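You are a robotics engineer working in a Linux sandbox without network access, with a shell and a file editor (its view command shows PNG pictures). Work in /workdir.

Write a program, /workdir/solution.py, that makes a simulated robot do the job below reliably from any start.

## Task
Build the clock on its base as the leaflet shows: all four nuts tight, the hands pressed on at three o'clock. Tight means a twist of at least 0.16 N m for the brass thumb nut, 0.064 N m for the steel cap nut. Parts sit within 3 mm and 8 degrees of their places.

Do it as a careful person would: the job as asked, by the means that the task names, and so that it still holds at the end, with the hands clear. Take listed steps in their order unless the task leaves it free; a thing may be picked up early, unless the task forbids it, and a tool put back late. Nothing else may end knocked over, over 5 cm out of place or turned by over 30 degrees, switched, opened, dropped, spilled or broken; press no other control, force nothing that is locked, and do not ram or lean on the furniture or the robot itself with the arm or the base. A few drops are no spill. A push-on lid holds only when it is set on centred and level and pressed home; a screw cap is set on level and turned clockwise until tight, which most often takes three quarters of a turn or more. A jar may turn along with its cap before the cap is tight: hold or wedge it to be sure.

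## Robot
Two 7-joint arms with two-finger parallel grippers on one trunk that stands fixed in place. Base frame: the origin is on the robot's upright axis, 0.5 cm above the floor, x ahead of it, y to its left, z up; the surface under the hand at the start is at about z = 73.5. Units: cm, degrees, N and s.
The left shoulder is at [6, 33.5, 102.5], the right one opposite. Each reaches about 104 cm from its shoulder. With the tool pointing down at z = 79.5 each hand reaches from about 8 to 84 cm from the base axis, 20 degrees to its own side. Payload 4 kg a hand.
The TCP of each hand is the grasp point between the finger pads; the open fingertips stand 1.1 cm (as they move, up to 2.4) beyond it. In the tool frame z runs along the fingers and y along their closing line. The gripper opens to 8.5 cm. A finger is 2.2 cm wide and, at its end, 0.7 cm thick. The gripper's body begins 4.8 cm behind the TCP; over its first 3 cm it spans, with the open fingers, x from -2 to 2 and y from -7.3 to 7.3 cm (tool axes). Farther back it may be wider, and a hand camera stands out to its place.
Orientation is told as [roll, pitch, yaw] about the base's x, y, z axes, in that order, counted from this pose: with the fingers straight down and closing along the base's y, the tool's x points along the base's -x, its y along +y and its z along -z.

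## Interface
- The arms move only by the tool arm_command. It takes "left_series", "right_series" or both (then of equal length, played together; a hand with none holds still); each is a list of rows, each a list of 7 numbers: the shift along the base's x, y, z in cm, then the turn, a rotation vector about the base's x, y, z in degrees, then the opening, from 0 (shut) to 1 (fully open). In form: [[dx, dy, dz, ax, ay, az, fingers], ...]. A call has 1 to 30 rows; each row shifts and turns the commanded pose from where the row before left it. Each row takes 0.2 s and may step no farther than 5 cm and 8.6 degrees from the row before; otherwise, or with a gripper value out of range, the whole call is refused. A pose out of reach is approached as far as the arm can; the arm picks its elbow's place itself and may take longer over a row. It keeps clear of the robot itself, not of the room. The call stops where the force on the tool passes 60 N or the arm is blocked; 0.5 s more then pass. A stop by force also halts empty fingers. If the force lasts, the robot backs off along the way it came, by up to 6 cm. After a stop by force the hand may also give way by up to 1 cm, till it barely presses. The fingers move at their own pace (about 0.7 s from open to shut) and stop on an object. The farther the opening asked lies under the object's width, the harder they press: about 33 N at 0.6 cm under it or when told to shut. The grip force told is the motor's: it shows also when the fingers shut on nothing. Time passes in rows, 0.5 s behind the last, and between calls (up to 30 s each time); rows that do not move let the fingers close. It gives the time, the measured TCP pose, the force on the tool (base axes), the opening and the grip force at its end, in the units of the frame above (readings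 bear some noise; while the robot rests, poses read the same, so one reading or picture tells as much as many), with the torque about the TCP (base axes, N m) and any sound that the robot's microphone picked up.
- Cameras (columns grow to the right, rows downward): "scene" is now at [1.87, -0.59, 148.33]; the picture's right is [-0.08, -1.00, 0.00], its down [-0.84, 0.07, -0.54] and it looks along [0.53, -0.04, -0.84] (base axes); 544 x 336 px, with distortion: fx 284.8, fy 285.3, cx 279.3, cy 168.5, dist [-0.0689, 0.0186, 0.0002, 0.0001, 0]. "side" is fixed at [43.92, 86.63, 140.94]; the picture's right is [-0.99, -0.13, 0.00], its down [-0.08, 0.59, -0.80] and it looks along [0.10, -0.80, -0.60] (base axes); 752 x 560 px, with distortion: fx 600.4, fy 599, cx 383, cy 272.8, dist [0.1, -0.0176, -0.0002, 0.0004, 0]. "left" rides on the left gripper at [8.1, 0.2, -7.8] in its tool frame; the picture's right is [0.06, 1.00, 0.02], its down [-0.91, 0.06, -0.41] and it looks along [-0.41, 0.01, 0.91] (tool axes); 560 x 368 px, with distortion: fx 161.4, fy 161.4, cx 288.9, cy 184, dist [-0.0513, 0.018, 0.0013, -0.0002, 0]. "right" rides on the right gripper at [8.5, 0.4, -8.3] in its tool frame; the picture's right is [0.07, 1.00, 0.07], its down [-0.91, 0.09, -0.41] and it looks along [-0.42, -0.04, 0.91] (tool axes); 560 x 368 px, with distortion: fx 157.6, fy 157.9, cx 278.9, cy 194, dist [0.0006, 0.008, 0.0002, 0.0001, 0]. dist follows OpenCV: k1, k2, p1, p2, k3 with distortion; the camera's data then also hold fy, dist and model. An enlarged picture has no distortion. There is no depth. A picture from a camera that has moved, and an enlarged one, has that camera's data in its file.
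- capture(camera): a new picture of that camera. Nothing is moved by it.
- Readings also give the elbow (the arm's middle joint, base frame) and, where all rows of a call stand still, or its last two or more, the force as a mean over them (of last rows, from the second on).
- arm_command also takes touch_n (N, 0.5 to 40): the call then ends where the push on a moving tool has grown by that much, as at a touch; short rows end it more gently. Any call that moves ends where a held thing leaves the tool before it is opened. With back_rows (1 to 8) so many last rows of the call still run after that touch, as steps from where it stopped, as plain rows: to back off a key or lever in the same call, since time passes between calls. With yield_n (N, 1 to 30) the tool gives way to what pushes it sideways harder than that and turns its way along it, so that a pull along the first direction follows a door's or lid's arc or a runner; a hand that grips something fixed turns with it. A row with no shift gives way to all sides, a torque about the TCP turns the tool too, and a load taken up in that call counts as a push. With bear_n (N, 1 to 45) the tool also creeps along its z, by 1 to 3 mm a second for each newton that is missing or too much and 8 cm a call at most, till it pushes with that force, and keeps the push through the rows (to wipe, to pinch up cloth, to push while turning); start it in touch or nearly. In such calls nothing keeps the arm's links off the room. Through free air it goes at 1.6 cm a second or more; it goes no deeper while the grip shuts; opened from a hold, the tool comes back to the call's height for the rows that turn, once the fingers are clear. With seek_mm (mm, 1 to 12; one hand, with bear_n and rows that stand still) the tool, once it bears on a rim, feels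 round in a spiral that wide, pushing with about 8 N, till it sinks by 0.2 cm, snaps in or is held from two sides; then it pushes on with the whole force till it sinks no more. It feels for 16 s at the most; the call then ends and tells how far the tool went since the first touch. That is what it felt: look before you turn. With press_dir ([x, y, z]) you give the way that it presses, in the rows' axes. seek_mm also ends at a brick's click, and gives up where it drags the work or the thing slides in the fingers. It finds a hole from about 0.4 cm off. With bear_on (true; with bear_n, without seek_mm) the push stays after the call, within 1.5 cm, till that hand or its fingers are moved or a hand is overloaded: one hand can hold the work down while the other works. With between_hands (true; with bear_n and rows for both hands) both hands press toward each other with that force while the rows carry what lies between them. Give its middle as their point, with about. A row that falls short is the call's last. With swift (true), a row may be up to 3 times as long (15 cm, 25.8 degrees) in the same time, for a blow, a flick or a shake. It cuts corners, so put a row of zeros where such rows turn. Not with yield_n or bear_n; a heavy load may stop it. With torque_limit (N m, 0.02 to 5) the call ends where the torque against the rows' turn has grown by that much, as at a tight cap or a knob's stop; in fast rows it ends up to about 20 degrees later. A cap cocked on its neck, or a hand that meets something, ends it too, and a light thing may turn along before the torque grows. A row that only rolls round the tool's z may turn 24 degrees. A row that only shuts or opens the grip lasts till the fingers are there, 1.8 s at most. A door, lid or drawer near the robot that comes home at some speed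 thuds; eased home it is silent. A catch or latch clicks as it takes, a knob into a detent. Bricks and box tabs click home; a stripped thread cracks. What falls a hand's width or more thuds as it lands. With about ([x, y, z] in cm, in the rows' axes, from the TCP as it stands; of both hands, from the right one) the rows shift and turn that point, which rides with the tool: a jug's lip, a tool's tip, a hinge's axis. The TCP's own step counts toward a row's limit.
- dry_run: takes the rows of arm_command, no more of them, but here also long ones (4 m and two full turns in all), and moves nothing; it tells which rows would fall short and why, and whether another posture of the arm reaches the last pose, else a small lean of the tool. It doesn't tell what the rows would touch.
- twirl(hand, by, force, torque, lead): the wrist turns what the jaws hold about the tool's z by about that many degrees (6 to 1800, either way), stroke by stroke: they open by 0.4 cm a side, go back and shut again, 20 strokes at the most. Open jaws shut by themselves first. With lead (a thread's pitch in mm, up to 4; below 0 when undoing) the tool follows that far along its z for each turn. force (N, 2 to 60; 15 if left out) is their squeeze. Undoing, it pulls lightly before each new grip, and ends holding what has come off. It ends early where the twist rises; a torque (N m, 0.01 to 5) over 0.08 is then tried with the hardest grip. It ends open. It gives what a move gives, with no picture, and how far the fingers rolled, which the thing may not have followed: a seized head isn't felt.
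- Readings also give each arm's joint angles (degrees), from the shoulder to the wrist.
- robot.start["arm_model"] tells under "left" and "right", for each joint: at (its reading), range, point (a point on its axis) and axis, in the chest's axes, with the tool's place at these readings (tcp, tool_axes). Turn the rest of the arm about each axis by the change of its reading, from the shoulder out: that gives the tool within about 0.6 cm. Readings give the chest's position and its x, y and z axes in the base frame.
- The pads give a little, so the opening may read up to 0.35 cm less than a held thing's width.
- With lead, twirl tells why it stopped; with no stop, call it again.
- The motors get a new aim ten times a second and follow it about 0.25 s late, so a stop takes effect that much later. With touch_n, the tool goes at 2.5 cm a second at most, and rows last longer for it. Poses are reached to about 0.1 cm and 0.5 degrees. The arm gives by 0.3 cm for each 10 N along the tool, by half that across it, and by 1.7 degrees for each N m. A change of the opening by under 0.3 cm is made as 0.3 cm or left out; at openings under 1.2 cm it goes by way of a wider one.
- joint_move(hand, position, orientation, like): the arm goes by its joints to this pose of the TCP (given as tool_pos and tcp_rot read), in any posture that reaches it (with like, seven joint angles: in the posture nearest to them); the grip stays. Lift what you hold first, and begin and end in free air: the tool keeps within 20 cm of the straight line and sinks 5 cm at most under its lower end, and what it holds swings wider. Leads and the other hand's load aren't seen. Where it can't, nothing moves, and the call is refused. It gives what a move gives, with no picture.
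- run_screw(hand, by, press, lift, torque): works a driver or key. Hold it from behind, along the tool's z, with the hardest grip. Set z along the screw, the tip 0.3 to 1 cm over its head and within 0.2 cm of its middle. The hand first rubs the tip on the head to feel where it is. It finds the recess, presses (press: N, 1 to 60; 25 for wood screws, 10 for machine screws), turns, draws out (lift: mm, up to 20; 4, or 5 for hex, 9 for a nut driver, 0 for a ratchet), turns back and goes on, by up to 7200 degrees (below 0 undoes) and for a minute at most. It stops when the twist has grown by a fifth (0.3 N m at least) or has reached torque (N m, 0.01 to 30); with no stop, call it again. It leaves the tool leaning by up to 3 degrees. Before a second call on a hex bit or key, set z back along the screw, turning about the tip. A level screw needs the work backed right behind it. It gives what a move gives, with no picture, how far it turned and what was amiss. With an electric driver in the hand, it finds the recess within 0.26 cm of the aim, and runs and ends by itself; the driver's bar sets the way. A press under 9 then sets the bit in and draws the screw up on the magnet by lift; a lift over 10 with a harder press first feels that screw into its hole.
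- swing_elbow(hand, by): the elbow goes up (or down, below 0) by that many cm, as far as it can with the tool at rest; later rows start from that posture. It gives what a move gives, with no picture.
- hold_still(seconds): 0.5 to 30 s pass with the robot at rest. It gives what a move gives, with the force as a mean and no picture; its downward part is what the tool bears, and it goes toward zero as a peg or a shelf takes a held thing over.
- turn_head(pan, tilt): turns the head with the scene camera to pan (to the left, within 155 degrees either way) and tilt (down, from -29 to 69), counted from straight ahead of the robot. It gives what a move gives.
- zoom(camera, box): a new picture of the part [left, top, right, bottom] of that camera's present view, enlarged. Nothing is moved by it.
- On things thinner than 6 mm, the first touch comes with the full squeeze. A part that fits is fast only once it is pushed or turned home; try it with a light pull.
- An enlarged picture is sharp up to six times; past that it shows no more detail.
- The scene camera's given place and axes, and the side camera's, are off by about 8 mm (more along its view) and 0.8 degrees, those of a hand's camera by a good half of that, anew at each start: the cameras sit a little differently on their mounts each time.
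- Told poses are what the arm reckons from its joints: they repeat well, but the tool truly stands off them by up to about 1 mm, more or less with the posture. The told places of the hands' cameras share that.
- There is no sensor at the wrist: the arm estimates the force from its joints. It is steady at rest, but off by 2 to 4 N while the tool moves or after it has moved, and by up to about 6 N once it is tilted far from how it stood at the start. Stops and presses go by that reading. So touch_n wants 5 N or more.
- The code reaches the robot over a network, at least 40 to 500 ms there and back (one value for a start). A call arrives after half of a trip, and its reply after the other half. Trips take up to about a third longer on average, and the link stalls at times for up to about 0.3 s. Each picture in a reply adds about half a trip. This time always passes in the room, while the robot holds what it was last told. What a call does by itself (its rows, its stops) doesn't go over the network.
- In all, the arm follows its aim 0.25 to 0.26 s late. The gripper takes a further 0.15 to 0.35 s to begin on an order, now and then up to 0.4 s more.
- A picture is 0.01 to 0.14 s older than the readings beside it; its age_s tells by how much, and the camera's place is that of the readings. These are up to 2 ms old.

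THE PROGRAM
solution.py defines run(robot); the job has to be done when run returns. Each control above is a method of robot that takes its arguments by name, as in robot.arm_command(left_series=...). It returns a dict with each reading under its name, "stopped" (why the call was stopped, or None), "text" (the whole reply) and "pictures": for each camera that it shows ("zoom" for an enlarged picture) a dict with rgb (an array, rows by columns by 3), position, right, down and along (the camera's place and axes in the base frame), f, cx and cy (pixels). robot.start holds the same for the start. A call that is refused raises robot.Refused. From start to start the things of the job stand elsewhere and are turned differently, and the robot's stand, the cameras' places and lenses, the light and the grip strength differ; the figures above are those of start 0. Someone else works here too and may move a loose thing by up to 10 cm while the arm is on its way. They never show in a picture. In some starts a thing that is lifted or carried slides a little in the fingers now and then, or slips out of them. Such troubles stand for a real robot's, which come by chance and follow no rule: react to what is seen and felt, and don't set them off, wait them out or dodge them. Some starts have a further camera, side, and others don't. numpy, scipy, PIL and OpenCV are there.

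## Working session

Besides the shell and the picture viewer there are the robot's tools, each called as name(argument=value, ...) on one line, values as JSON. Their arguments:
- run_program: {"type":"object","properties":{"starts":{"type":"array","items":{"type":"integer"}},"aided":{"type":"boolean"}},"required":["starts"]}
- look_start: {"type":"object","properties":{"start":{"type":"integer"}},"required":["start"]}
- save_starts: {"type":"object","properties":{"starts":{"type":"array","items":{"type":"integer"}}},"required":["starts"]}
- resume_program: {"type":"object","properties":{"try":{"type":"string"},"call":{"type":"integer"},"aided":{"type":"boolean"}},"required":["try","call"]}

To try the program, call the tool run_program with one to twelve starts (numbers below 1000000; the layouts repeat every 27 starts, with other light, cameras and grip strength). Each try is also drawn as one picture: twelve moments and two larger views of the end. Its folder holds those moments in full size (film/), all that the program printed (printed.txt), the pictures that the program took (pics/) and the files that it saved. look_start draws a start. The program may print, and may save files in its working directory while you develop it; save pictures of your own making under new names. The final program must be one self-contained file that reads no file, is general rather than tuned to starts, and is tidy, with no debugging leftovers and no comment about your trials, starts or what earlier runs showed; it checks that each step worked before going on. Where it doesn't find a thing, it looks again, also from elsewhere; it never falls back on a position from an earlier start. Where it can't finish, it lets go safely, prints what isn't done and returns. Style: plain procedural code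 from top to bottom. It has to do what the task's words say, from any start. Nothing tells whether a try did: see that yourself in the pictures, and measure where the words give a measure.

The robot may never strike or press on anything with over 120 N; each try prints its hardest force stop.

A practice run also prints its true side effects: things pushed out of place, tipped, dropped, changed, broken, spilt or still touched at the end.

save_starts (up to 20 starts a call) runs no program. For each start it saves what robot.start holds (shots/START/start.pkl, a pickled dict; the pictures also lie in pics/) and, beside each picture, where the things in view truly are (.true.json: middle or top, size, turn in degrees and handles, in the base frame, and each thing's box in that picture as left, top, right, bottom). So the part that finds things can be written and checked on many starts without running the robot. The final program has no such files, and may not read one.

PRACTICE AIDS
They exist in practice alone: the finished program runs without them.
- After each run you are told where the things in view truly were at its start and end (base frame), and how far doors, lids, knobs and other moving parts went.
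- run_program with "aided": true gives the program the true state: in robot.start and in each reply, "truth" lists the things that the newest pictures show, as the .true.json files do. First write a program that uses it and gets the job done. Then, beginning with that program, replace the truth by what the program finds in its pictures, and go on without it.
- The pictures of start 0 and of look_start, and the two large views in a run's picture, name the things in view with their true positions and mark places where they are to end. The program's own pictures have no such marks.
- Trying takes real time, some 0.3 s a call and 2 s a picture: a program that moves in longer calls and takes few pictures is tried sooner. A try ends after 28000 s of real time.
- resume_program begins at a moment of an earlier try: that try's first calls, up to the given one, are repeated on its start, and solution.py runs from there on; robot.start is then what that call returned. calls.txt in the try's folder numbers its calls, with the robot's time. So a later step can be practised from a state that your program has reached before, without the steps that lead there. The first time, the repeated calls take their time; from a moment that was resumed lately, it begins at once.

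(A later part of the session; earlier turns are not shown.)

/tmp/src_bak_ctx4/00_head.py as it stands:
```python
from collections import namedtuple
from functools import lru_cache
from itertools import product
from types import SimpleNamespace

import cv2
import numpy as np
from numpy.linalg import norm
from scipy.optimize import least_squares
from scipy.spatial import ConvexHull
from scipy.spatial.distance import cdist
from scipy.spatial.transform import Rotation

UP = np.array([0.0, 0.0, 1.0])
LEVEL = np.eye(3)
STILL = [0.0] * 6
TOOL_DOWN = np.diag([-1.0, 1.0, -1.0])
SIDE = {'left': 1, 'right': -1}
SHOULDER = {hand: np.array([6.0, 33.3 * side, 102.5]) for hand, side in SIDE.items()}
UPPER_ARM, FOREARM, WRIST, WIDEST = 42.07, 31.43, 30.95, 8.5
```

```bash
cd /workdir && wc -l src/*.py && cat dev/mk.sh && cat dev/ed.py && cat src/00_head.py src/05_geometry.py src/07_kit.py
```

```text
   26 src/00_head.py
   78 src/05_geometry.py
  189 src/07_kit.py
  108 src/10_motion.py
  128 src/15_room.py
  306 src/20_vision.py
  126 src/30_base.py
  176 src/40_survey.py
  162 src/45_planning.py
  265 src/50_handling.py
   77 src/60_nuts.py
   42 src/70_anchor.py
   99 src/90_run.py
 1782 total
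#!/bin/bash
# mk.sh            -> dev solution;  mk.sh RUN STEP [extra.py] -> resume version (prints the call number)
cd /workdir
if [ -z "$1" ]; then cat src/*.py dev/wrap.py > solution.py; else
python3 - "$1" "$2" "$3" <<'P'
import sys; sys.path.insert(0,'/workdir/dev')
from lg import *
import zlib,base64
K=[k for k in pickle.load(open(folder(sys.argv[1])+'/kept.pkl','rb')) if k[1]=='state' and len(pickle.loads(k[2])['fitted'])==int(sys.argv[2].split(':')[0])]
n,_,blob=K[int((sys.argv[2]+':0').split(':')[1])]
s=''.join(open(f).read() for f in sorted(glob.glob('src/*.py')))+(open(sys.argv[3]).read() if sys.argv[3] else '')
s+=f'''
def run(robot):
    import pickle,zlib,base64
    job=SimpleNamespace(**pickle.loads(zlib.decompress(base64.b64decode({base64.b64encode(zlib.compress(blob))!r}))),robot=robot)
    assemble(job); retire(job)
'''+open('dev/wrap.py').read()
open('solution.py','w').write(s); print('resume',os.path.basename(folder(sys.argv[1])),'call',n)
P
fi
python3 -c "import solution"
def sub(f,*pairs):
    f='/workdir/'+(f if '/' in f else __import__('glob').glob('src/'+f+'*',root_dir='/workdir')[0]); s=open(f).read()
    for a,b in zip(pairs[::2],pairs[1::2]):
        if isinstance(a,tuple):
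            i=s.index(a[0]); j=s.index(a[1],i+1) if a[1] else len(s); s=s[:i]+b+s[j:]
        else:
            assert s.count(a)==1,(f,s.count(a),a); s=s.replace(a,b)
    open(f,'w').write(s)
from collections import namedtuple
from contextlib import suppress
from functools import lru_cache
from itertools import product
from types import SimpleNamespace

import cv2
import numpy as np
from numpy.linalg import norm
from scipy.ndimage import maximum_filter1d
from scipy.optimize import least_squares
from scipy.spatial import ConvexHull
from scipy.spatial.distance import cdist
from scipy.spatial.transform import Rotation

UP = np.array([0.0, 0.0, 1.0])
LEVEL = np.eye(3)
STILL = [0.0] * 6
NO_LOAD = np.zeros((1, 3))
TOOL_DOWN = np.diag([-1.0, 1.0, -1.0])
SIDE = {'left': 1, 'right': -1}
SHOULDER = {hand: np.array([6.0, 33.3 * side, 102.5]) for hand, side in SIDE.items()}
HEADS = ((0, 52), (30, 50), (-30, 50))
UPPER_ARM, FOREARM, WRIST, WIDEST = 42.07, 31.43, 30.95, 8.5


# ---------------------------------------------------------------- geometry

def about_z(deg):
    c, s = np.cos(np.radians(deg)), np.sin(np.radians(deg))
    return np.array([[c, -s, 0], [s, c, 0], [0, 0, 1.0]])


def rodrigues(vector):
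    return cv2.Rodrigues(np.asarray(vector, float))[0]


def wrap(deg):
    return (deg + 180) % 360 - 180


def bearing(vector):
    return np.degrees(np.arctan2(vector[1], vector[0]))


def lean_of(axes):
    return np.degrees(np.arccos(np.clip(axes[2, 2], -1, 1)))


def chain(first, second):
    """A pose is (position, axes as columns); this gives `second`, told in the frame `first`, in the outer frame."""
    return first[0] + first[1] @ second[0], first[1] @ second[1]


def inverse(pose):
    return -pose[1].T @ pose[0], pose[1].T


def shifted(pose, shift):
    return pose[0] + shift, pose[1]


def turned(pose, deg):
    return pose[0], about_z(deg) @ pose[1]


def upright(pose):
    return pose[0], about_z(bearing(pose[1][:, 0]))


def placed(pose, points):
    return np.asarray(points, float) @ pose[1].T + pose[0]


def circle(radius, z, count=24, middle=(0, 0)):
    """Points on a level circle, each followed by its tangent."""
    a = (np.arange(count) + 0.5) * 2 * np.pi / count
    return np.column_stack([middle[0] + radius * np.cos(a), middle[1] + radius * np.sin(a), np.full(count, z),
                            -np.sin(a), np.cos(a), np.zeros(count)])


def line(a, b, count):
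    a, b = np.array(a, float), np.array(b, float)
    along = (np.arange(count)[:, None] + 0.5) / count
    return np.hstack([a + (b - a) * along, np.tile((b - a) / norm(b - a), (count, 1))])


def mirrored(corners, z, step):
    """Points on a level polyline and on its mirror image across the x axis."""
    half = np.vstack([line((*a, z), (*b, z), max(1, round(norm(np.subtract(a, b)) / step)))
                      for a, b in zip(corners, corners[1:])])
    return np.vstack([half, half * [1, -1, 1, 1, -1, 1]])


def rectangle(x, y, z, step):
    return mirrored([(x, 0), (x, y), (-x, y), (-x, 0)], z, step)


def grid(middle, half_x, half_y, step):
    """Level points round a middle, as rows by columns by 3."""
    x, y = np.meshgrid(*[np.arange(-half, half + 1e-6, step) for half in (half_x, half_y)], indexing='ij')
    return np.stack([x, y, 0 * x], -1) + middle


# ---------------------------------------------------------------- the kit (cm)

COLOURS = ['brass', 'copper', 'steel', 'black', 'hole', 'pale', 'not_brass', 'not_black', 'not_pale']
BORE = 0.335


def shape(edges, drums=(), turns=(0,), **patches):
    """What a thing looks like: sharp edges, cylinders along z (x, y, radius, bottom, top) and coloured points.

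    `turns` are the directions to try when looking for it; the first colour is its main one."""
    return SimpleNamespace(edges=np.vstack(edges), drums=np.array(drums, float).reshape(-1, 5),
                           stances=[(np.zeros(3), about_z(turn)) for turn in turns],
                           patches=[(8 + COLOURS.index(name), np.vstack(points)[:, :3])
                                    for name, points in patches.items()])


def fallen_shape(kind, leans, step, edges, drums=(), axis=(0, 1, 0)):
    """A part's shape with its underside added, to be tried in all directions at each lean that it can rest at."""
    top = SHAPES[kind]
    form = shape([top.edges, *edges], [*top.drums, *drums], ())
    form.patches = top.patches[:1]
    for lean in leans:
        for turn in range(0, 360, step) if lean % 180 or len(top.stances) > 1 else [0]:
            axes = about_z(turn) @ rodrigues(np.radians(lean) * np.array(axis))
            form.stances.append((-UP * (form.edges[:, :3] @ axes[2]).min(), axes))
    return form


def fallen_wheel(kind, leans, level, inner):
    edges = [circle(BORE, 0, 32), circle(inner, level - 0.3, 64), circle(inner + 0.38, level - 0.3, 23)]
    return fallen_shape(kind, leans, 12, edges, [(0, 0, 0.62, 0, level), (0, 0, inner + 0.38, level - 0.3, level)])


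def fallen_hand(kind):
    return fallen_shape(kind, (0, 90, -90, 180), 4, [circle(BORE, 0), circle(0.75, 0, 32)], axis=(1, 0, 0))


def wheel_shape(height, level, inner, metal):
    edges = [circle(BORE, height, 32), circle(0.62, height - 0.06, 32), circle(0.78, level + 0.13, 16),
             circle(inner, level, 64), circle(inner + 0.38, level, 23)]
    return shape(edges, [(0, 0, 0.62, level + 0.13, height - 0.06)], **{metal: [circle(inner + 0.18, level)]},
                 hole=[circle(0.1, height, 4)])


def hand_shape(neck, wide, half_width, tip):
    blade = [(0.8, 0.22), (neck, 0.15), (wide, half_width), (tip, 0)]
    inside = [circle(0.55, 0.9, 8), line((0.8, 0, 0.1), (tip - 0.4, 0, 0.1), 16),
              circle(0.6 * half_width, 0.1, 6, (wide + 0.1, 0))]
    beside = [(1.8, 0.6), (neck, 0.55), (wide, half_width + 0.35), (tip + 0.6, 0.05)]
    return shape([circle(BORE, 0.9), circle(0.75, 0.85, 32), mirrored(blade, 0.15, 0.15)], [(0, 0, 0.75, 0, 0.85)],
                 range(0, 360, 4), black=inside, not_black=[mirrored(beside, 0.1, 0.3)])


def leaflet_border(inset):
    """The A3 leaflet stands on its long edge and leans back along x."""
    border = rectangle(14.85 - inset, 21 - inset, 0, 1.5) + [14.85, 0, 0, 0, 0, 0]
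    return (border.reshape(-1, 3) @ rodrigues([0, np.radians(62), 0])).reshape(-1, 6)


# Pins of the base: x, y, tip, shoulder, radius under the shoulder. x points to three o'clock, y to twelve.
PINS = {
    'centre': (0, 0, 12.55, 2.45, 0.45), 'barrel': (-4.45, 0, 5.3, 2.4, 0.45), 'third': (3.64, 0, 7.5, 4.4, 0.45),
    'escape': (6.9, 0, 7.5, 4.95, 0.45), 'anchor': (9.9, 0, 7.5, 5.85, 0.45), 'bell': (-10.5, 5.0, 8.2, 6.3, 0.58),
    'three': (11.8, 0, 9.5, 7.55, 0.58), 'nine': (-11.8, 0, 9.5, 7.55, 0.58),
    'one': (3.3, 5.7, 8.87, 7.9, 0.47), 'five': (3.3, -5.7, 8.87, 7.9, 0.47),
    'seven': (-3.3, -5.7, 8.87, 7.9, 0.47), 'eleven': (-3.3, 5.7, 8.87, 7.9, 0.47),
}
PLATE = 2.25
PITCH = 0.1
HANDS = ('hour hand', 'minute hand')
POINTERS = ('anchor', *HANDS)
THREAD = 0.6
TWIST = {'thumb nut': 0.19, 'cap nut': 0.1}
ANCHOR_ARM = [(-0.15, 0.66), (0.21, 2.34), (1.3, 2.32), (1.54, 1.86), (0.59, 1.9), (0.41, 0.52)]

# Each shape has its origin at the foot of its axis.
SHAPES = {
    'base': shape([rectangle(13.3, 7.55, PLATE, 0.6)],
                  [(x, y, r, PLATE, shoulder) for x, y, _, shoulder, r in PINS.values() if shoulder > 3],
                  range(0, 180, 4), brass=[rectangle(12.6, 6.9, PLATE, 2), rectangle(8, 3, PLATE, 3)],
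                  not_brass=[rectangle(14, 8.2, 2, 2)]),
    'leaflet': shape([leaflet_border(0)], (), range(-40, 41, 2), pale=[leaflet_border(0.4)],
                     not_pale=[leaflet_border(-1.5)]),
    'pin': shape([circle(0.19, 0), circle(0.295, -0.11)], [(0, 0, 0.295, -0.7, -0.11)]),
    'barrel': shape([circle(BORE, 2, 48), circle(2.27, 2), circle(2.39, 2), circle(2.63, 2, 32),
                     circle(2.71, 1.92, 32), circle(3.55, 0.35, 29), circle(3.85, 0.3, 29)],
                    [(0, 0, 2.71, 0.35, 1.92)], brass=[circle(1.2, 2), circle(2, 2)], hole=[circle(0.1, 2, 4)]),
    'centre wheel': wheel_shape(4.0, 2.6, 2.38, 'brass'),
    'third wheel': wheel_shape(2.6, 1.24, 1.97, 'copper'),
    'escape wheel': wheel_shape(2.4, 1.21, 1.29, 'steel'),
    'anchor': shape([circle(BORE, 1.5), circle(0.65, 1.45, 32), mirrored(ANCHOR_ARM, 0.3, 0.12)],
                    [(0, 0, 0.65, 0, 1.45)], range(0, 360, 6),
                    black=[circle(0.45, 1.4, 6), mirrored([(0, 0.6), (0.3, 2.1), (1.3, 2.1)], 0.2, 0.25)],
                    not_black=[mirrored([(1.1, 0.9), (1.1, 1.4)], 0.2, 0.2),
                               mirrored([(-0.6, 1.2), (-0.2, 2.8), (1.6, 2.8)], 0.2, 0.4)]),
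    'anchor arms': shape([mirrored([(0, 1.36), *ANCHOR_ARM[1:5], (0.52, 1.36)], 0.3, 0.12)],
                         black=[mirrored([(0.3, 1.5), (0.4, 2.1), (1.3, 2.1)], 0.3, 0.25)]),
    'bell': shape([circle(0.35, 2.1, 48), circle(2.1, 1.55, 32), circle(2.4, 0.75, 32)], [(0, 0, 2.4, 0, 0.75)],
                  steel=[circle(0.7, 2.05, 8), circle(1.3, 1.8, 12)], hole=[circle(0.1, 2.1, 4)]),
    'bridge': shape([rectangle(13.1, 1.1, 0.5, 0.5)] + [circle(BORE, 0.5, 24, (x, 0)) for x in (-11.8, 0, 11.8)],
                    (), range(0, 180, 2), brass=[rectangle(12.7, 0.65, 0.5, 1.5)],
                    not_brass=[rectangle(13.9, 1.9, 0.3, 1.5)]),
    'thumb nut': shape([circle(BORE, 1.1), circle(1.1, 1.1, 48)], [(0, 0, 1.1, 0, 1.1)],
                       brass=[circle(0.75, 1.1, 12)], not_brass=[circle(1.55, 0.5)], hole=[circle(0.1, 1.1, 4)]),
    'hour wheel': shape([circle(BORE, 1.6, 32), circle(0.7, 1.6), circle(0.75, 1.55), circle(1.56, 0.3, 47)],
                        [(0, 0, 0.75, 0.3, 1.55)], brass=[circle(1.25, 0.3)], hole=[circle(0.1, 1.6, 4)]),
    'dial': shape([circle(7.82, 1.5, 96), circle(5.33, 1.5, 72)], pale=[circle(5.7, 1.5), circle(7.4, 1.5)],
                  not_pale=[circle(4.4, 1.5), circle(8.7, 1.5)]),
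    'hour hand': hand_shape(3.1, 3.7, 0.62, 5.05),
    'minute hand': hand_shape(4.5, 5.35, 0.38, 7.15),
    'cap nut': shape([circle(0.65, 1.4, 40), circle(0.9, 1.11, 32)], [(0, 0, 0.9, 0, 1.11)],
                     steel=[circle(0.1, 1.4, 4), circle(0.4, 1.4, 6)]),
}
FALLEN = {
    'barrel': fallen_shape('barrel', (0, 14, 180), 30, [circle(BORE, 0, 48), circle(3.55, 0, 59), circle(3.85, 0, 59)],
                           [(0, 0, 3.55, 0, 0.3)]),
    'centre wheel': fallen_wheel('centre wheel', (0, 25, 46, 148), 2.6, 2.38),
    'third wheel': fallen_wheel('third wheel', (0, 29, 143), 1.24, 1.97),
    'escape wheel': fallen_wheel('escape wheel', (0, 37, 135), 1.21, 1.29),
    'anchor': fallen_shape('anchor', (0, -90, 127, 180), 8, [circle(BORE, 0), mirrored(ANCHOR_ARM, 0, 0.12)]),
    'bell': fallen_shape('bell', (0, 20, 110, 180), 20, [circle(2.4, 0, 48), circle(2.15, 0, 48)],
                         [(0, 0, 2.1, 0.75, 1.55)]),
    'bridge': fallen_shape('bridge', (0, 4, 9), 2, []),
    'thumb nut': fallen_shape('thumb nut', (0, 90), 12, [circle(BORE, 0), circle(1.1, 0, 48)]),
    'hour wheel': fallen_shape('hour wheel', (0, 125, 180), 15, [circle(BORE, 0, 32), circle(1.56, 0, 47)],
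                               [(0, 0, 1.56, 0, 0.3)]),
    'dial': fallen_shape('dial', (0, 6, 12), 45, [circle(0.5, 0, 1)]),
    'hour hand': fallen_hand('hour hand'),
    'minute hand': fallen_hand('minute hand'),
    'cap nut': fallen_shape('cap nut', (0, 90, 180), 12, [circle(BORE, 0), circle(0.85, 0.03, 40)]),
}
SMALL_PARTS = ['barrel', 'centre wheel', 'third wheel', 'hour wheel', 'minute hand', 'hour hand', 'anchor',
               'thumb nut', 'escape wheel', 'bell', 'cap nut']

# A part's height, its width where it is gripped, and how far the fingers reach down from its top.
GRIPS = {
    'barrel': (2.0, 5.45, 1.3), 'centre wheel': (4.0, 1.25, 1.0), 'third wheel': (2.6, 1.25, 1.0),
    'escape wheel': (2.4, 1.25, 0.95), 'anchor': (1.5, 1.25, 1.0), 'bell': (2.1, 4.8, 1.9), 'bridge': (0.5, 2.2, 0.75),
    'thumb nut': (1.1, 2.2, 0.85), 'hour wheel': (1.6, 1.5, 1.05), 'dial': (1.5, 2.5, 0.9),
    'hour hand': (0.9, 1.45, 0.62), 'minute hand': (0.9, 1.45, 0.62), 'cap nut': (1.4, 1.8, 1.1),
}

# The point by which a fallen part is gripped in order to right it, and its width there.
SIDE_GRIPS = {
    'barrel': ((0, 0, 0.17), 7.3), 'centre wheel': ((0, 0, 2.45), 5.65), 'third wheel': ((0, 0, 1.1), 4.85),
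    'escape wheel': ((0, 0, 1.06), 3.45), 'anchor': ((0.7, 0, 0.15), 4.68), 'bell': ((0, 0, 0.5), 4.8),
    'thumb nut': ((0, 0, 0.55), 2.2), 'hour wheel': ((0, 0, 0.15), 3.25), 'hour hand': ((0, 0, 0.62), 1.45),
    'minute hand': ((0, 0, 0.62), 1.45), 'cap nut': ((0, 0, 0.6), 1.8),
}

# Parts that have to be held sideways on, and by how much their bores let them lean for the sake of the arm's reach.
LEANS = {'anchor': (0, 4, -4, 8, -8), 'bridge': (0, 3, -3, 5.5, -5.5)}

# The leaflet's steps: the part, its pin and direction, the height of its foot when it is home and when it meets
# the pin, and how far it may slide home by itself.
Step = namedtuple('Step', 'kind pin direction home entry fall')
STEPS = [
    Step('barrel', 'barrel', 0, 2.35, 5.3, 2.1), Step('centre wheel', 'centre', 0, 2.43, 12.55, 2.1),
    Step('third wheel', 'third', 0, 4.43, 7.5, 2.1), Step('escape wheel', 'escape', 0, 4.95, 7.5, 1.4),
    Step('anchor', 'anchor', 180, 5.85, 7.5, 0.7), Step('bell', 'bell', 0, 4.4, 6.3, 1.4),
    Step('bridge', 'centre', 0, 7.57, 12.55, 0.7), Step('thumb nut', 'three', 0, 8.07, 9.5, 0),
    Step('thumb nut', 'nine', 0, 8.07, 9.5, 0), Step('thumb nut', 'bell', 0, 6.5, 8.2, 0),
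    Step('hour wheel', 'centre', 0, 8.07, 12.55, 2.1), Step('dial', 'centre', 0, 7.9, 8.95, 0),
    Step('hour hand', 'centre', 0, 9.75, 12.55, 0), Step('minute hand', 'centre', 90, 10.65, 12.55, 0),
    Step('cap nut', 'centre', 0, 11.55, 12.55, 0),
]


def form_of(kind, pose):
    return SHAPES[kind] if lean_of(pose[1]) < 15 else FALLEN[kind]


def steadied(kind, pose, axes, limit):
    """The pose without its lean from these axes, if that is too small to trust. The bridge's roll hardly shows."""
    local = axes.T @ pose[1]
    lean = np.degrees(norm(local[2, :2] * [1, 0.12 if kind == 'bridge' else 1]))
    if local[2, 2] < 0 or lean > (1.2 if kind in ('bridge', 'dial') else limit):
        return pose
    return pose[0], axes @ about_z(bearing(local[:, 0]))


def middle_of(kind, pose):
    return placed(pose, FALLEN[kind].edges[:, :3].mean(0))


class GiveUp(Exception):
    """The job cannot go on."""
```

```bash
cd /workdir && cat src/50_handling.py
```

```text
# ---------------------------------------------------------------- taking a part

def vantages(job, hand, pose, points, load=NO_LOAD):
    """Tool poses high up and some way off this one, for other lines of sight on the points; the best first."""
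    heading = tool_angles(hand, *pose)[0]
    others = [aloft(job, shifted(pose, 9 * about_z(heading + a)[:, 0]), load) for a in (180, 135, 225, 90, 270, 0)]
    return sorted(others, key=lambda other: max(0.5, strain(hand, *other)) + crowding(room(job.leaflet, other, WIDEST))
                  - 3 * in_frame(lens(job, hand, other), points).mean())


def fit(views, kind, starts, doubt):
    """The best fit of a part to the views from several starting poses."""
    form = form_of(kind, starts[0])
    score, pose = best_of(refine(views, form, start, doubt, (6, 4, 3, 2, 1.5, 1.2)) for start in starts)
    steady = steadied(kind, pose, starts[0][1], min(2.5, 4 / GRIPS[kind][0]))
    if steady is not pose:
        score, pose = refine(views, form, steady, [*doubt[:3], 1e-4, 1e-4, doubt[5]])
    return score, by_marks(views[-1], pose, 12) if kind == 'dial' else pose


def backed_off(pose, by):
    return shifted(pose, -pose[1][:, 2] * by)


def inspect(job, way):
    """Finds the part's exact pose from high up and from just above it; false if it is not where it was."""
    hand, part, kind = way.hand, way.part, way.part.kind
    planned = chain(way.take, inverse(way.hold))
    job.opening[hand] = WIDEST
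    travel(job, hand, vantages(job, hand, way.take, bulk(kind, planned))[0])
    score, pose = spot(look_at(job, hand, bulk(kind, planned), 3), kind, planned, 2.5)
    note('spot', kind, score, off_truth(job, kind, pose))
    if score < 0.2 or lean_of(planned[1]) > 15 and norm(pose[0] - planned[0]) > 1:
        if not part.examined:
            return False
        pose = planned
    high = look_at(job, hand, bulk(kind, pose), 0.8)
    hover = backed_off(shifted(way.take, pose[0] - planned[0]), GRIPS[kind][2] + 2.5)
    job.opening[hand] = way.opening
    travel(job, hand, hover)
    if lower(job, hand, hover[0][2]) > 0.5:
        return False
    low = look_at(job, hand, bulk(kind, shifted(pose, 0.5 * UP)), 1.0)
    top = placed(pose, form_of(kind, pose).edges[:, :3].mean(0))
    rises = np.arange(-0.2, 0.3, 0.1) if part.examined else job.base[0][2] - pose[0][2] + np.arange(-0.2, 1.7, 0.2)
    starts = [shifted(pose, at_height(high, project(high, top), top[2] + rise) - top) for rise in rises]
    score, pose = fit([high, low], kind, starts, [0.2, 0.2, 0.3, 0.03, 0.03, 0.05])
    part.pose = nearest_like(kind, pose, planned[1])
    note('inspect', kind, score, off_truth(job, kind, pose), 'lean', lean_of(pose[1]), keep=(kind, pose, job.mounts[hand]))
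    confirms = part.examined and norm(pose[0] - planned[0]) < 0.4
    return score > (0.33 if confirms else 0.5) and part.pose[1][:, 0] @ planned[1][:, 0] > 0.97


def holding(job, way):
    return job.opening[way.hand] == 0 and abs(job.reading[way.hand + '_opening'] + 0.05 - way.width) < 0.35


def in_hand(job, way):
    """Looks at the part between the fingers and corrects its pose in the tool's frame; tells whether it is there."""
    kind, now = way.part.kind, tool(job, way.hand)
    if not holding(job, way):
        return False
    pose = chain(now, way.held)
    view = look_at(job, way.hand, bulk(kind, pose), 0.8)
    ahead = np.cross(UP, now[1][:, 1])
    doubt = [0.1, 0.1, 1e-3, 0.02, 0.02, 1e-3 if kind == 'anchor' else 0.02]
    score, seen = fit([view], kind, [shifted(pose, ahead * by) for by in np.arange(-0.6, 0.7, 0.15)], doubt)
    note('in hand', kind, score, (seen[0] - pose[0]) @ np.column_stack([ahead, now[1][:, 1], UP]), 'lean', lean_of(seen[1]), off_truth(job, kind, seen), job.reading[way.hand + '_opening'], keep=(kind, pose, job.mounts[way.hand], seen))
    if score > 0.3 and lean_of(pose[1]) < 15:
        way.held = chain(inverse(now), nearest_like(kind, seen, pose[1]))
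    return score > 0.25


def take(job, way):
    """Grips the part and lifts it; tells whether it came along."""
    hand, at = way.hand, chain(way.part.pose, way.hold)
    move(job, hand, backed_off(at, GRIPS[way.part.kind][2] + 0.8))
    blocked = shift_by(job, hand, at[0] - tool(job, hand)[0], pace=0.4, touch_n=11)
    miss = (at[0] - tool(job, hand)[0]) @ at[1]
    way.held = shifted(inverse(way.hold), miss * [1, 0, 1])
    if not blocked or norm(miss) < 0.2:
        grip(job, hand, 0)
    note('take', way.part.kind, miss, job.reading[hand + '_opening'], bool(blocked))
    if not holding(job, way):
        grip(job, hand, way.opening)
    shift_by(job, hand, 3 * UP, pace=0.75)
    return in_hand(job, way) if way.put else holding(job, way)


def let_go(job, hand, kind, width):
    grip(job, hand, width + 0.5)
    shift_by(job, hand, UP * (GRIPS[kind][2] + 2.5), pace=1.0)


def lower(job, hand, level, pace=0.5):
    """Lowers the tool to a level, or until what it holds rests on something; gives how far it is still above."""
    stalls = 0
    while stalls < 2:
        above = tool(job, hand)[0][2] - level
        if above < 0.05 or not shift_by(job, hand, -above * UP, pace=pace, touch_n=8):
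            break
        stalls += (above - tool(job, hand)[0][2] + level < 0.1) * (1 + (job.reading[hand + '_force'][2] > 3))
    return tool(job, hand)[0][2] - level


def set_down(job, way):
    """Leaves the held part on bare ground, or else where it was taken; gives its pose there."""
    hand, kind = way.hand, way.part.kind
    rest = way.rest or cheapest(ways_to_set_down(job, way.part, hand, way.hold, way.width))[1] or way.take
    travel(job, hand, rest, load_of(kind, way.hold))
    lower(job, hand, rest[0][2] + 1)
    lower(job, hand, rest[0][2] - 0.05, 0.3)
    pose = chain(tool(job, hand), way.held)
    note('set down', tool_angles(hand, *rest), tool(job, hand)[0] - rest[0], 'lean', lean_of(pose[1]), job.reading[hand + '_opening'])
    let_go(job, hand, kind, way.width + 0.5)
    return pose


# ---------------------------------------------------------------- setting a part on its pin

def seat_of(step):
    return np.array([*PINS[step.pin][:2], step.home]), about_z(step.direction)


def locate_base(job, hand, goal, kind=None, held=None):
    """Finds the base anew from the pins near a tool pose, seen from two places or more."""
    load = load_of(kind, inverse(held)) if held else NO_LOAD
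    fitted = [name for name, _ in job.fitted]
    names = ['centre', 'three', 'nine', 'bell'] + ['barrel', 'third', 'escape', 'anchor'] * ('bridge' not in fitted)
    names += ['one', 'five', 'seven', 'eleven'] * ('dial' not in fitted)
    if kind not in ('bridge', 'dial'):
        names = sorted(names, key=lambda name: norm((pin_tip(job.base, name) - goal[0])[:2]))[:6]
    tips = np.array([pin_tip(job.base, name) for name in names])
    first, *others = vantages(job, hand, goal, tips, load)
    sightings = []
    for station in (first, aloft(job, goal, load), *(other for other in others if strain(hand, *other) < np.inf)):
        travel(job, hand, station, load)
        if held and not holding(job, job.way):
            break
        wide = lens(job, hand)
        free = cdist(project(wide, tips), project(wide, placed(tool(job, hand), load))).min(1) > 12
        sightings += sight_pins(job, hand, job.base, [name for name, seen in zip(names, free) if seen], 0.6)
        if station is not first and len(sightings) >= 4:
            _, base, misses = adjust(sightings, job.mounts[hand], job.base, MOUNT_DOUBT / 1000, [0.5, 0.5, 0.1, 3])
            note('locate', len(sightings), np.percentile(misses, [50, 75, 100]), base[0] - job.base[0], off_truth(job, 'base', base))
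            if (misses < 0.1).sum() >= max(4, 0.6 * len(misses)):
                job.base = base
                return True
    return False


def settle(job, hand, held, target, lever=0.0, slack=0.0):
    """Brings the held part right over a pose. The arm leaves out tiny steps, so each rides on a hop."""
    for attempt in range(10):
        now = chain(tool(job, hand), held)
        shift = (target[0] - now[0]) * [1, 1, 0]
        turn = wrap(bearing(target[1][:, 0]) - bearing(now[1][:, 0])) * (lever > 0)
        miss = norm(shift) + abs(np.radians(turn)) * lever / 2
        if miss < 0.025 + 0.005 * attempt + slack:
            break
        gain = 0.5 if attempt and miss < 0.15 else 1
        goal = chain((now[0] + gain * shift + 0.3 * UP, about_z(gain * turn) @ now[1]), inverse(held))
        if send(job, hand, np.round(rows_through([tool(job, hand), goal, shifted(goal, -0.3 * UP)]) + [STILL], 4)):
            break
    note('settle', attempt, miss, turn)


def thread_on(job, way, tip):
    """Brings the held part to the pose in which it meets the tip of its pin, and onto the pin."""
    hand = way.hand
    for attempt in range(4):
        lower(job, hand, chain(tip, inverse(way.held))[0][2] + 0.3)
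        if not in_hand(job, way):
            return False
        settle(job, hand, way.held, tip, {'bridge': 11.8, 'dial': 6.6}.get(way.part.kind, 0))
        level = chain(tip, inverse(way.held))[0][2]
        if lower(job, hand, level - 0.55, 0.15) > 0.25 and attempt:
            send(job, hand, [STILL] * 3, bear_n=8, seek_mm=3.5, press_dir=[0, 0, -1])
        depth = level - tool(job, hand)[0][2]
        note('gate', attempt, -depth, job.reading[hand + '_force'])
        if depth > 0.3:
            return True
        if depth > -0.6:
            way.held = shifted(way.held, tool(job, hand)[1][2] * min(depth + 0.05, 0))
        shift_by(job, hand, 0.5 * UP)
    return False


def rock(job, way, deg):
    """Rocks the held part about its axis under a light push, so that its holes find their pins."""
    part = chain(tool(job, way.hand), way.held)
    poses = [chain(turned(part, deg * k / 2), inverse(way.held)) for k in (0, 1, 2, 1, 0, -1, -2, -1, 0)]
    send(job, way.hand, rows_through(poses), bear_n=6, press_dir=[0, 0, -1])


def set_on(job, step, way):
    """Threads the held part on its pin and lowers it; false if it is lost on the way or has been lifted off again."""
    hand, kind = way.hand, step.kind
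    if not locate_base(job, hand, way.put, kind, way.held) or not in_hand(job, way):
        return False
    seat = nearest_like(kind, chain(job.base, seat_of(step)), chain(way.put, way.held)[1])
    target = leaning(seat, way.hold, way.lean)
    above = aloft(job, chain(target, inverse(way.held)), load_of(kind, inverse(way.held)))
    move(job, hand, above)
    if thread_on(job, way, shifted(target, UP * (step.entry - step.home))):
        level = chain(target, inverse(way.held))[0][2] + (way.drop or -0.1)
        for deg in (1, 1, 1.6, 2.4):
            if lower(job, hand, level, 0.3) < 0.4 or kind not in ('bridge', 'dial'):
                break
            note('ROCK', tool(job, hand)[0][2] - level)
            rock(job, way, deg)
        note('lowered', tool(job, hand)[0][2] - level, way.drop, job.reading[hand + '_force'], job.reading[hand + '_opening'])
        return True
    for _ in range(3):
        if holding(job, way) and not shift_by(job, hand, UP * (above[0] - tool(job, hand)[0]), 0.5, touch_n=7):
            return False
    return True


def seen_on_pin(views, step, seat):
    """The pose in which the views show the part on its pin, or None."""
    form = SHAPES[step.kind]
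    poses = [shifted(turned(seat, turn), UP * rise) for rise in np.arange(0, step.entry - step.home + 0.1, 0.2)
             for turn in (range(-24, 25, 3) if step.kind in POINTERS else [0])]
    starts = ranked((np.mean([search(view, form, pose, 0.1)[0] for view in views]), pose) for pose in poses)
    score, pose = fit(views, step.kind, [pose for _, pose in starts[:12]], [0.05, 0.05, 0.2, 0.02, 0.02, 0.05])
    pose = nearest_like(step.kind, pose, seat[1])
    note('seated', step.kind, len(views), score, pose[0] - seat[0], bearing(pose[1][:, 0] @ seat[1]), 'true', off_truth(None, step.kind, seat))
    return pose if score > 0.3 and norm((pose[0] - seat[0])[:2]) < 0.5 else None


def check_seat(job, step, rise=0.0):
    """Looks at the part on its pin; gives its pose, if seen, and whether it points right and is `rise` above home."""
    hand, seat = job.at_work, chain(job.base, seat_of(step))
    points = bulk(step.kind, shifted(seat, 0.3 * UP))
    views = [look_at(job, hand, points, 1)]
    move(job, hand, aloft(job, tool(job, hand)))
    job.opening[hand] = WIDEST
    travel(job, hand, vantages(job, hand, tool(job, hand), points)[0])
    for second_look in (False, True):
        views += views_round(job, points, 1.5) if second_look else [look_at(job, hand, points, 1)]
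        pose = seen_on_pin(views, step, seat)
        if pose and pose[0][2] - seat[0][2] < rise + 0.27 and abs(bearing(pose[1][:, 0] @ seat[1])) < 4.5:
            return pose, True
    return pose, False


def press_home(job, step, way):
    """Presses a clock hand down by its hub, with the fingertips astride the arbor, until it snaps on."""
    hand, axes = way.hand, way.put[1]
    hub = shifted(chain(job.base, seat_of(step)), UP * (GRIPS[step.kind][0] + 0.45))
    held = np.array([-min(1.1, tool_angles(hand, *way.put)[1] / 8), 0, fingertip(0.7)]), axes.T @ hub[1]
    job.opening[hand] = 2.0
    travel(job, hand, chain(hub, inverse(held)))
    lower(job, hand, chain(hub, inverse(held))[0][2])
    settle(job, hand, held, hub)
    grip(job, hand, 0.7)
    for force in (12, 22, 32, 40):
        if 'snap' not in job.heard and job.reading[hand + '_opening'] < 1.1:
            shift_by(job, hand, -UP * (0.6 + 0.04 * force), pace=0.15, touch_n=force)
            note('press', force, chain(tool(job, hand), held)[0] - hub[0] + 0.45 * UP, job.heard, job.reading[hand + '_opening'], job.reading[hand + '_force'])
    shift_by(job, hand, 1.2 * UP)
    let_go(job, hand, step.kind, 1.5)
```

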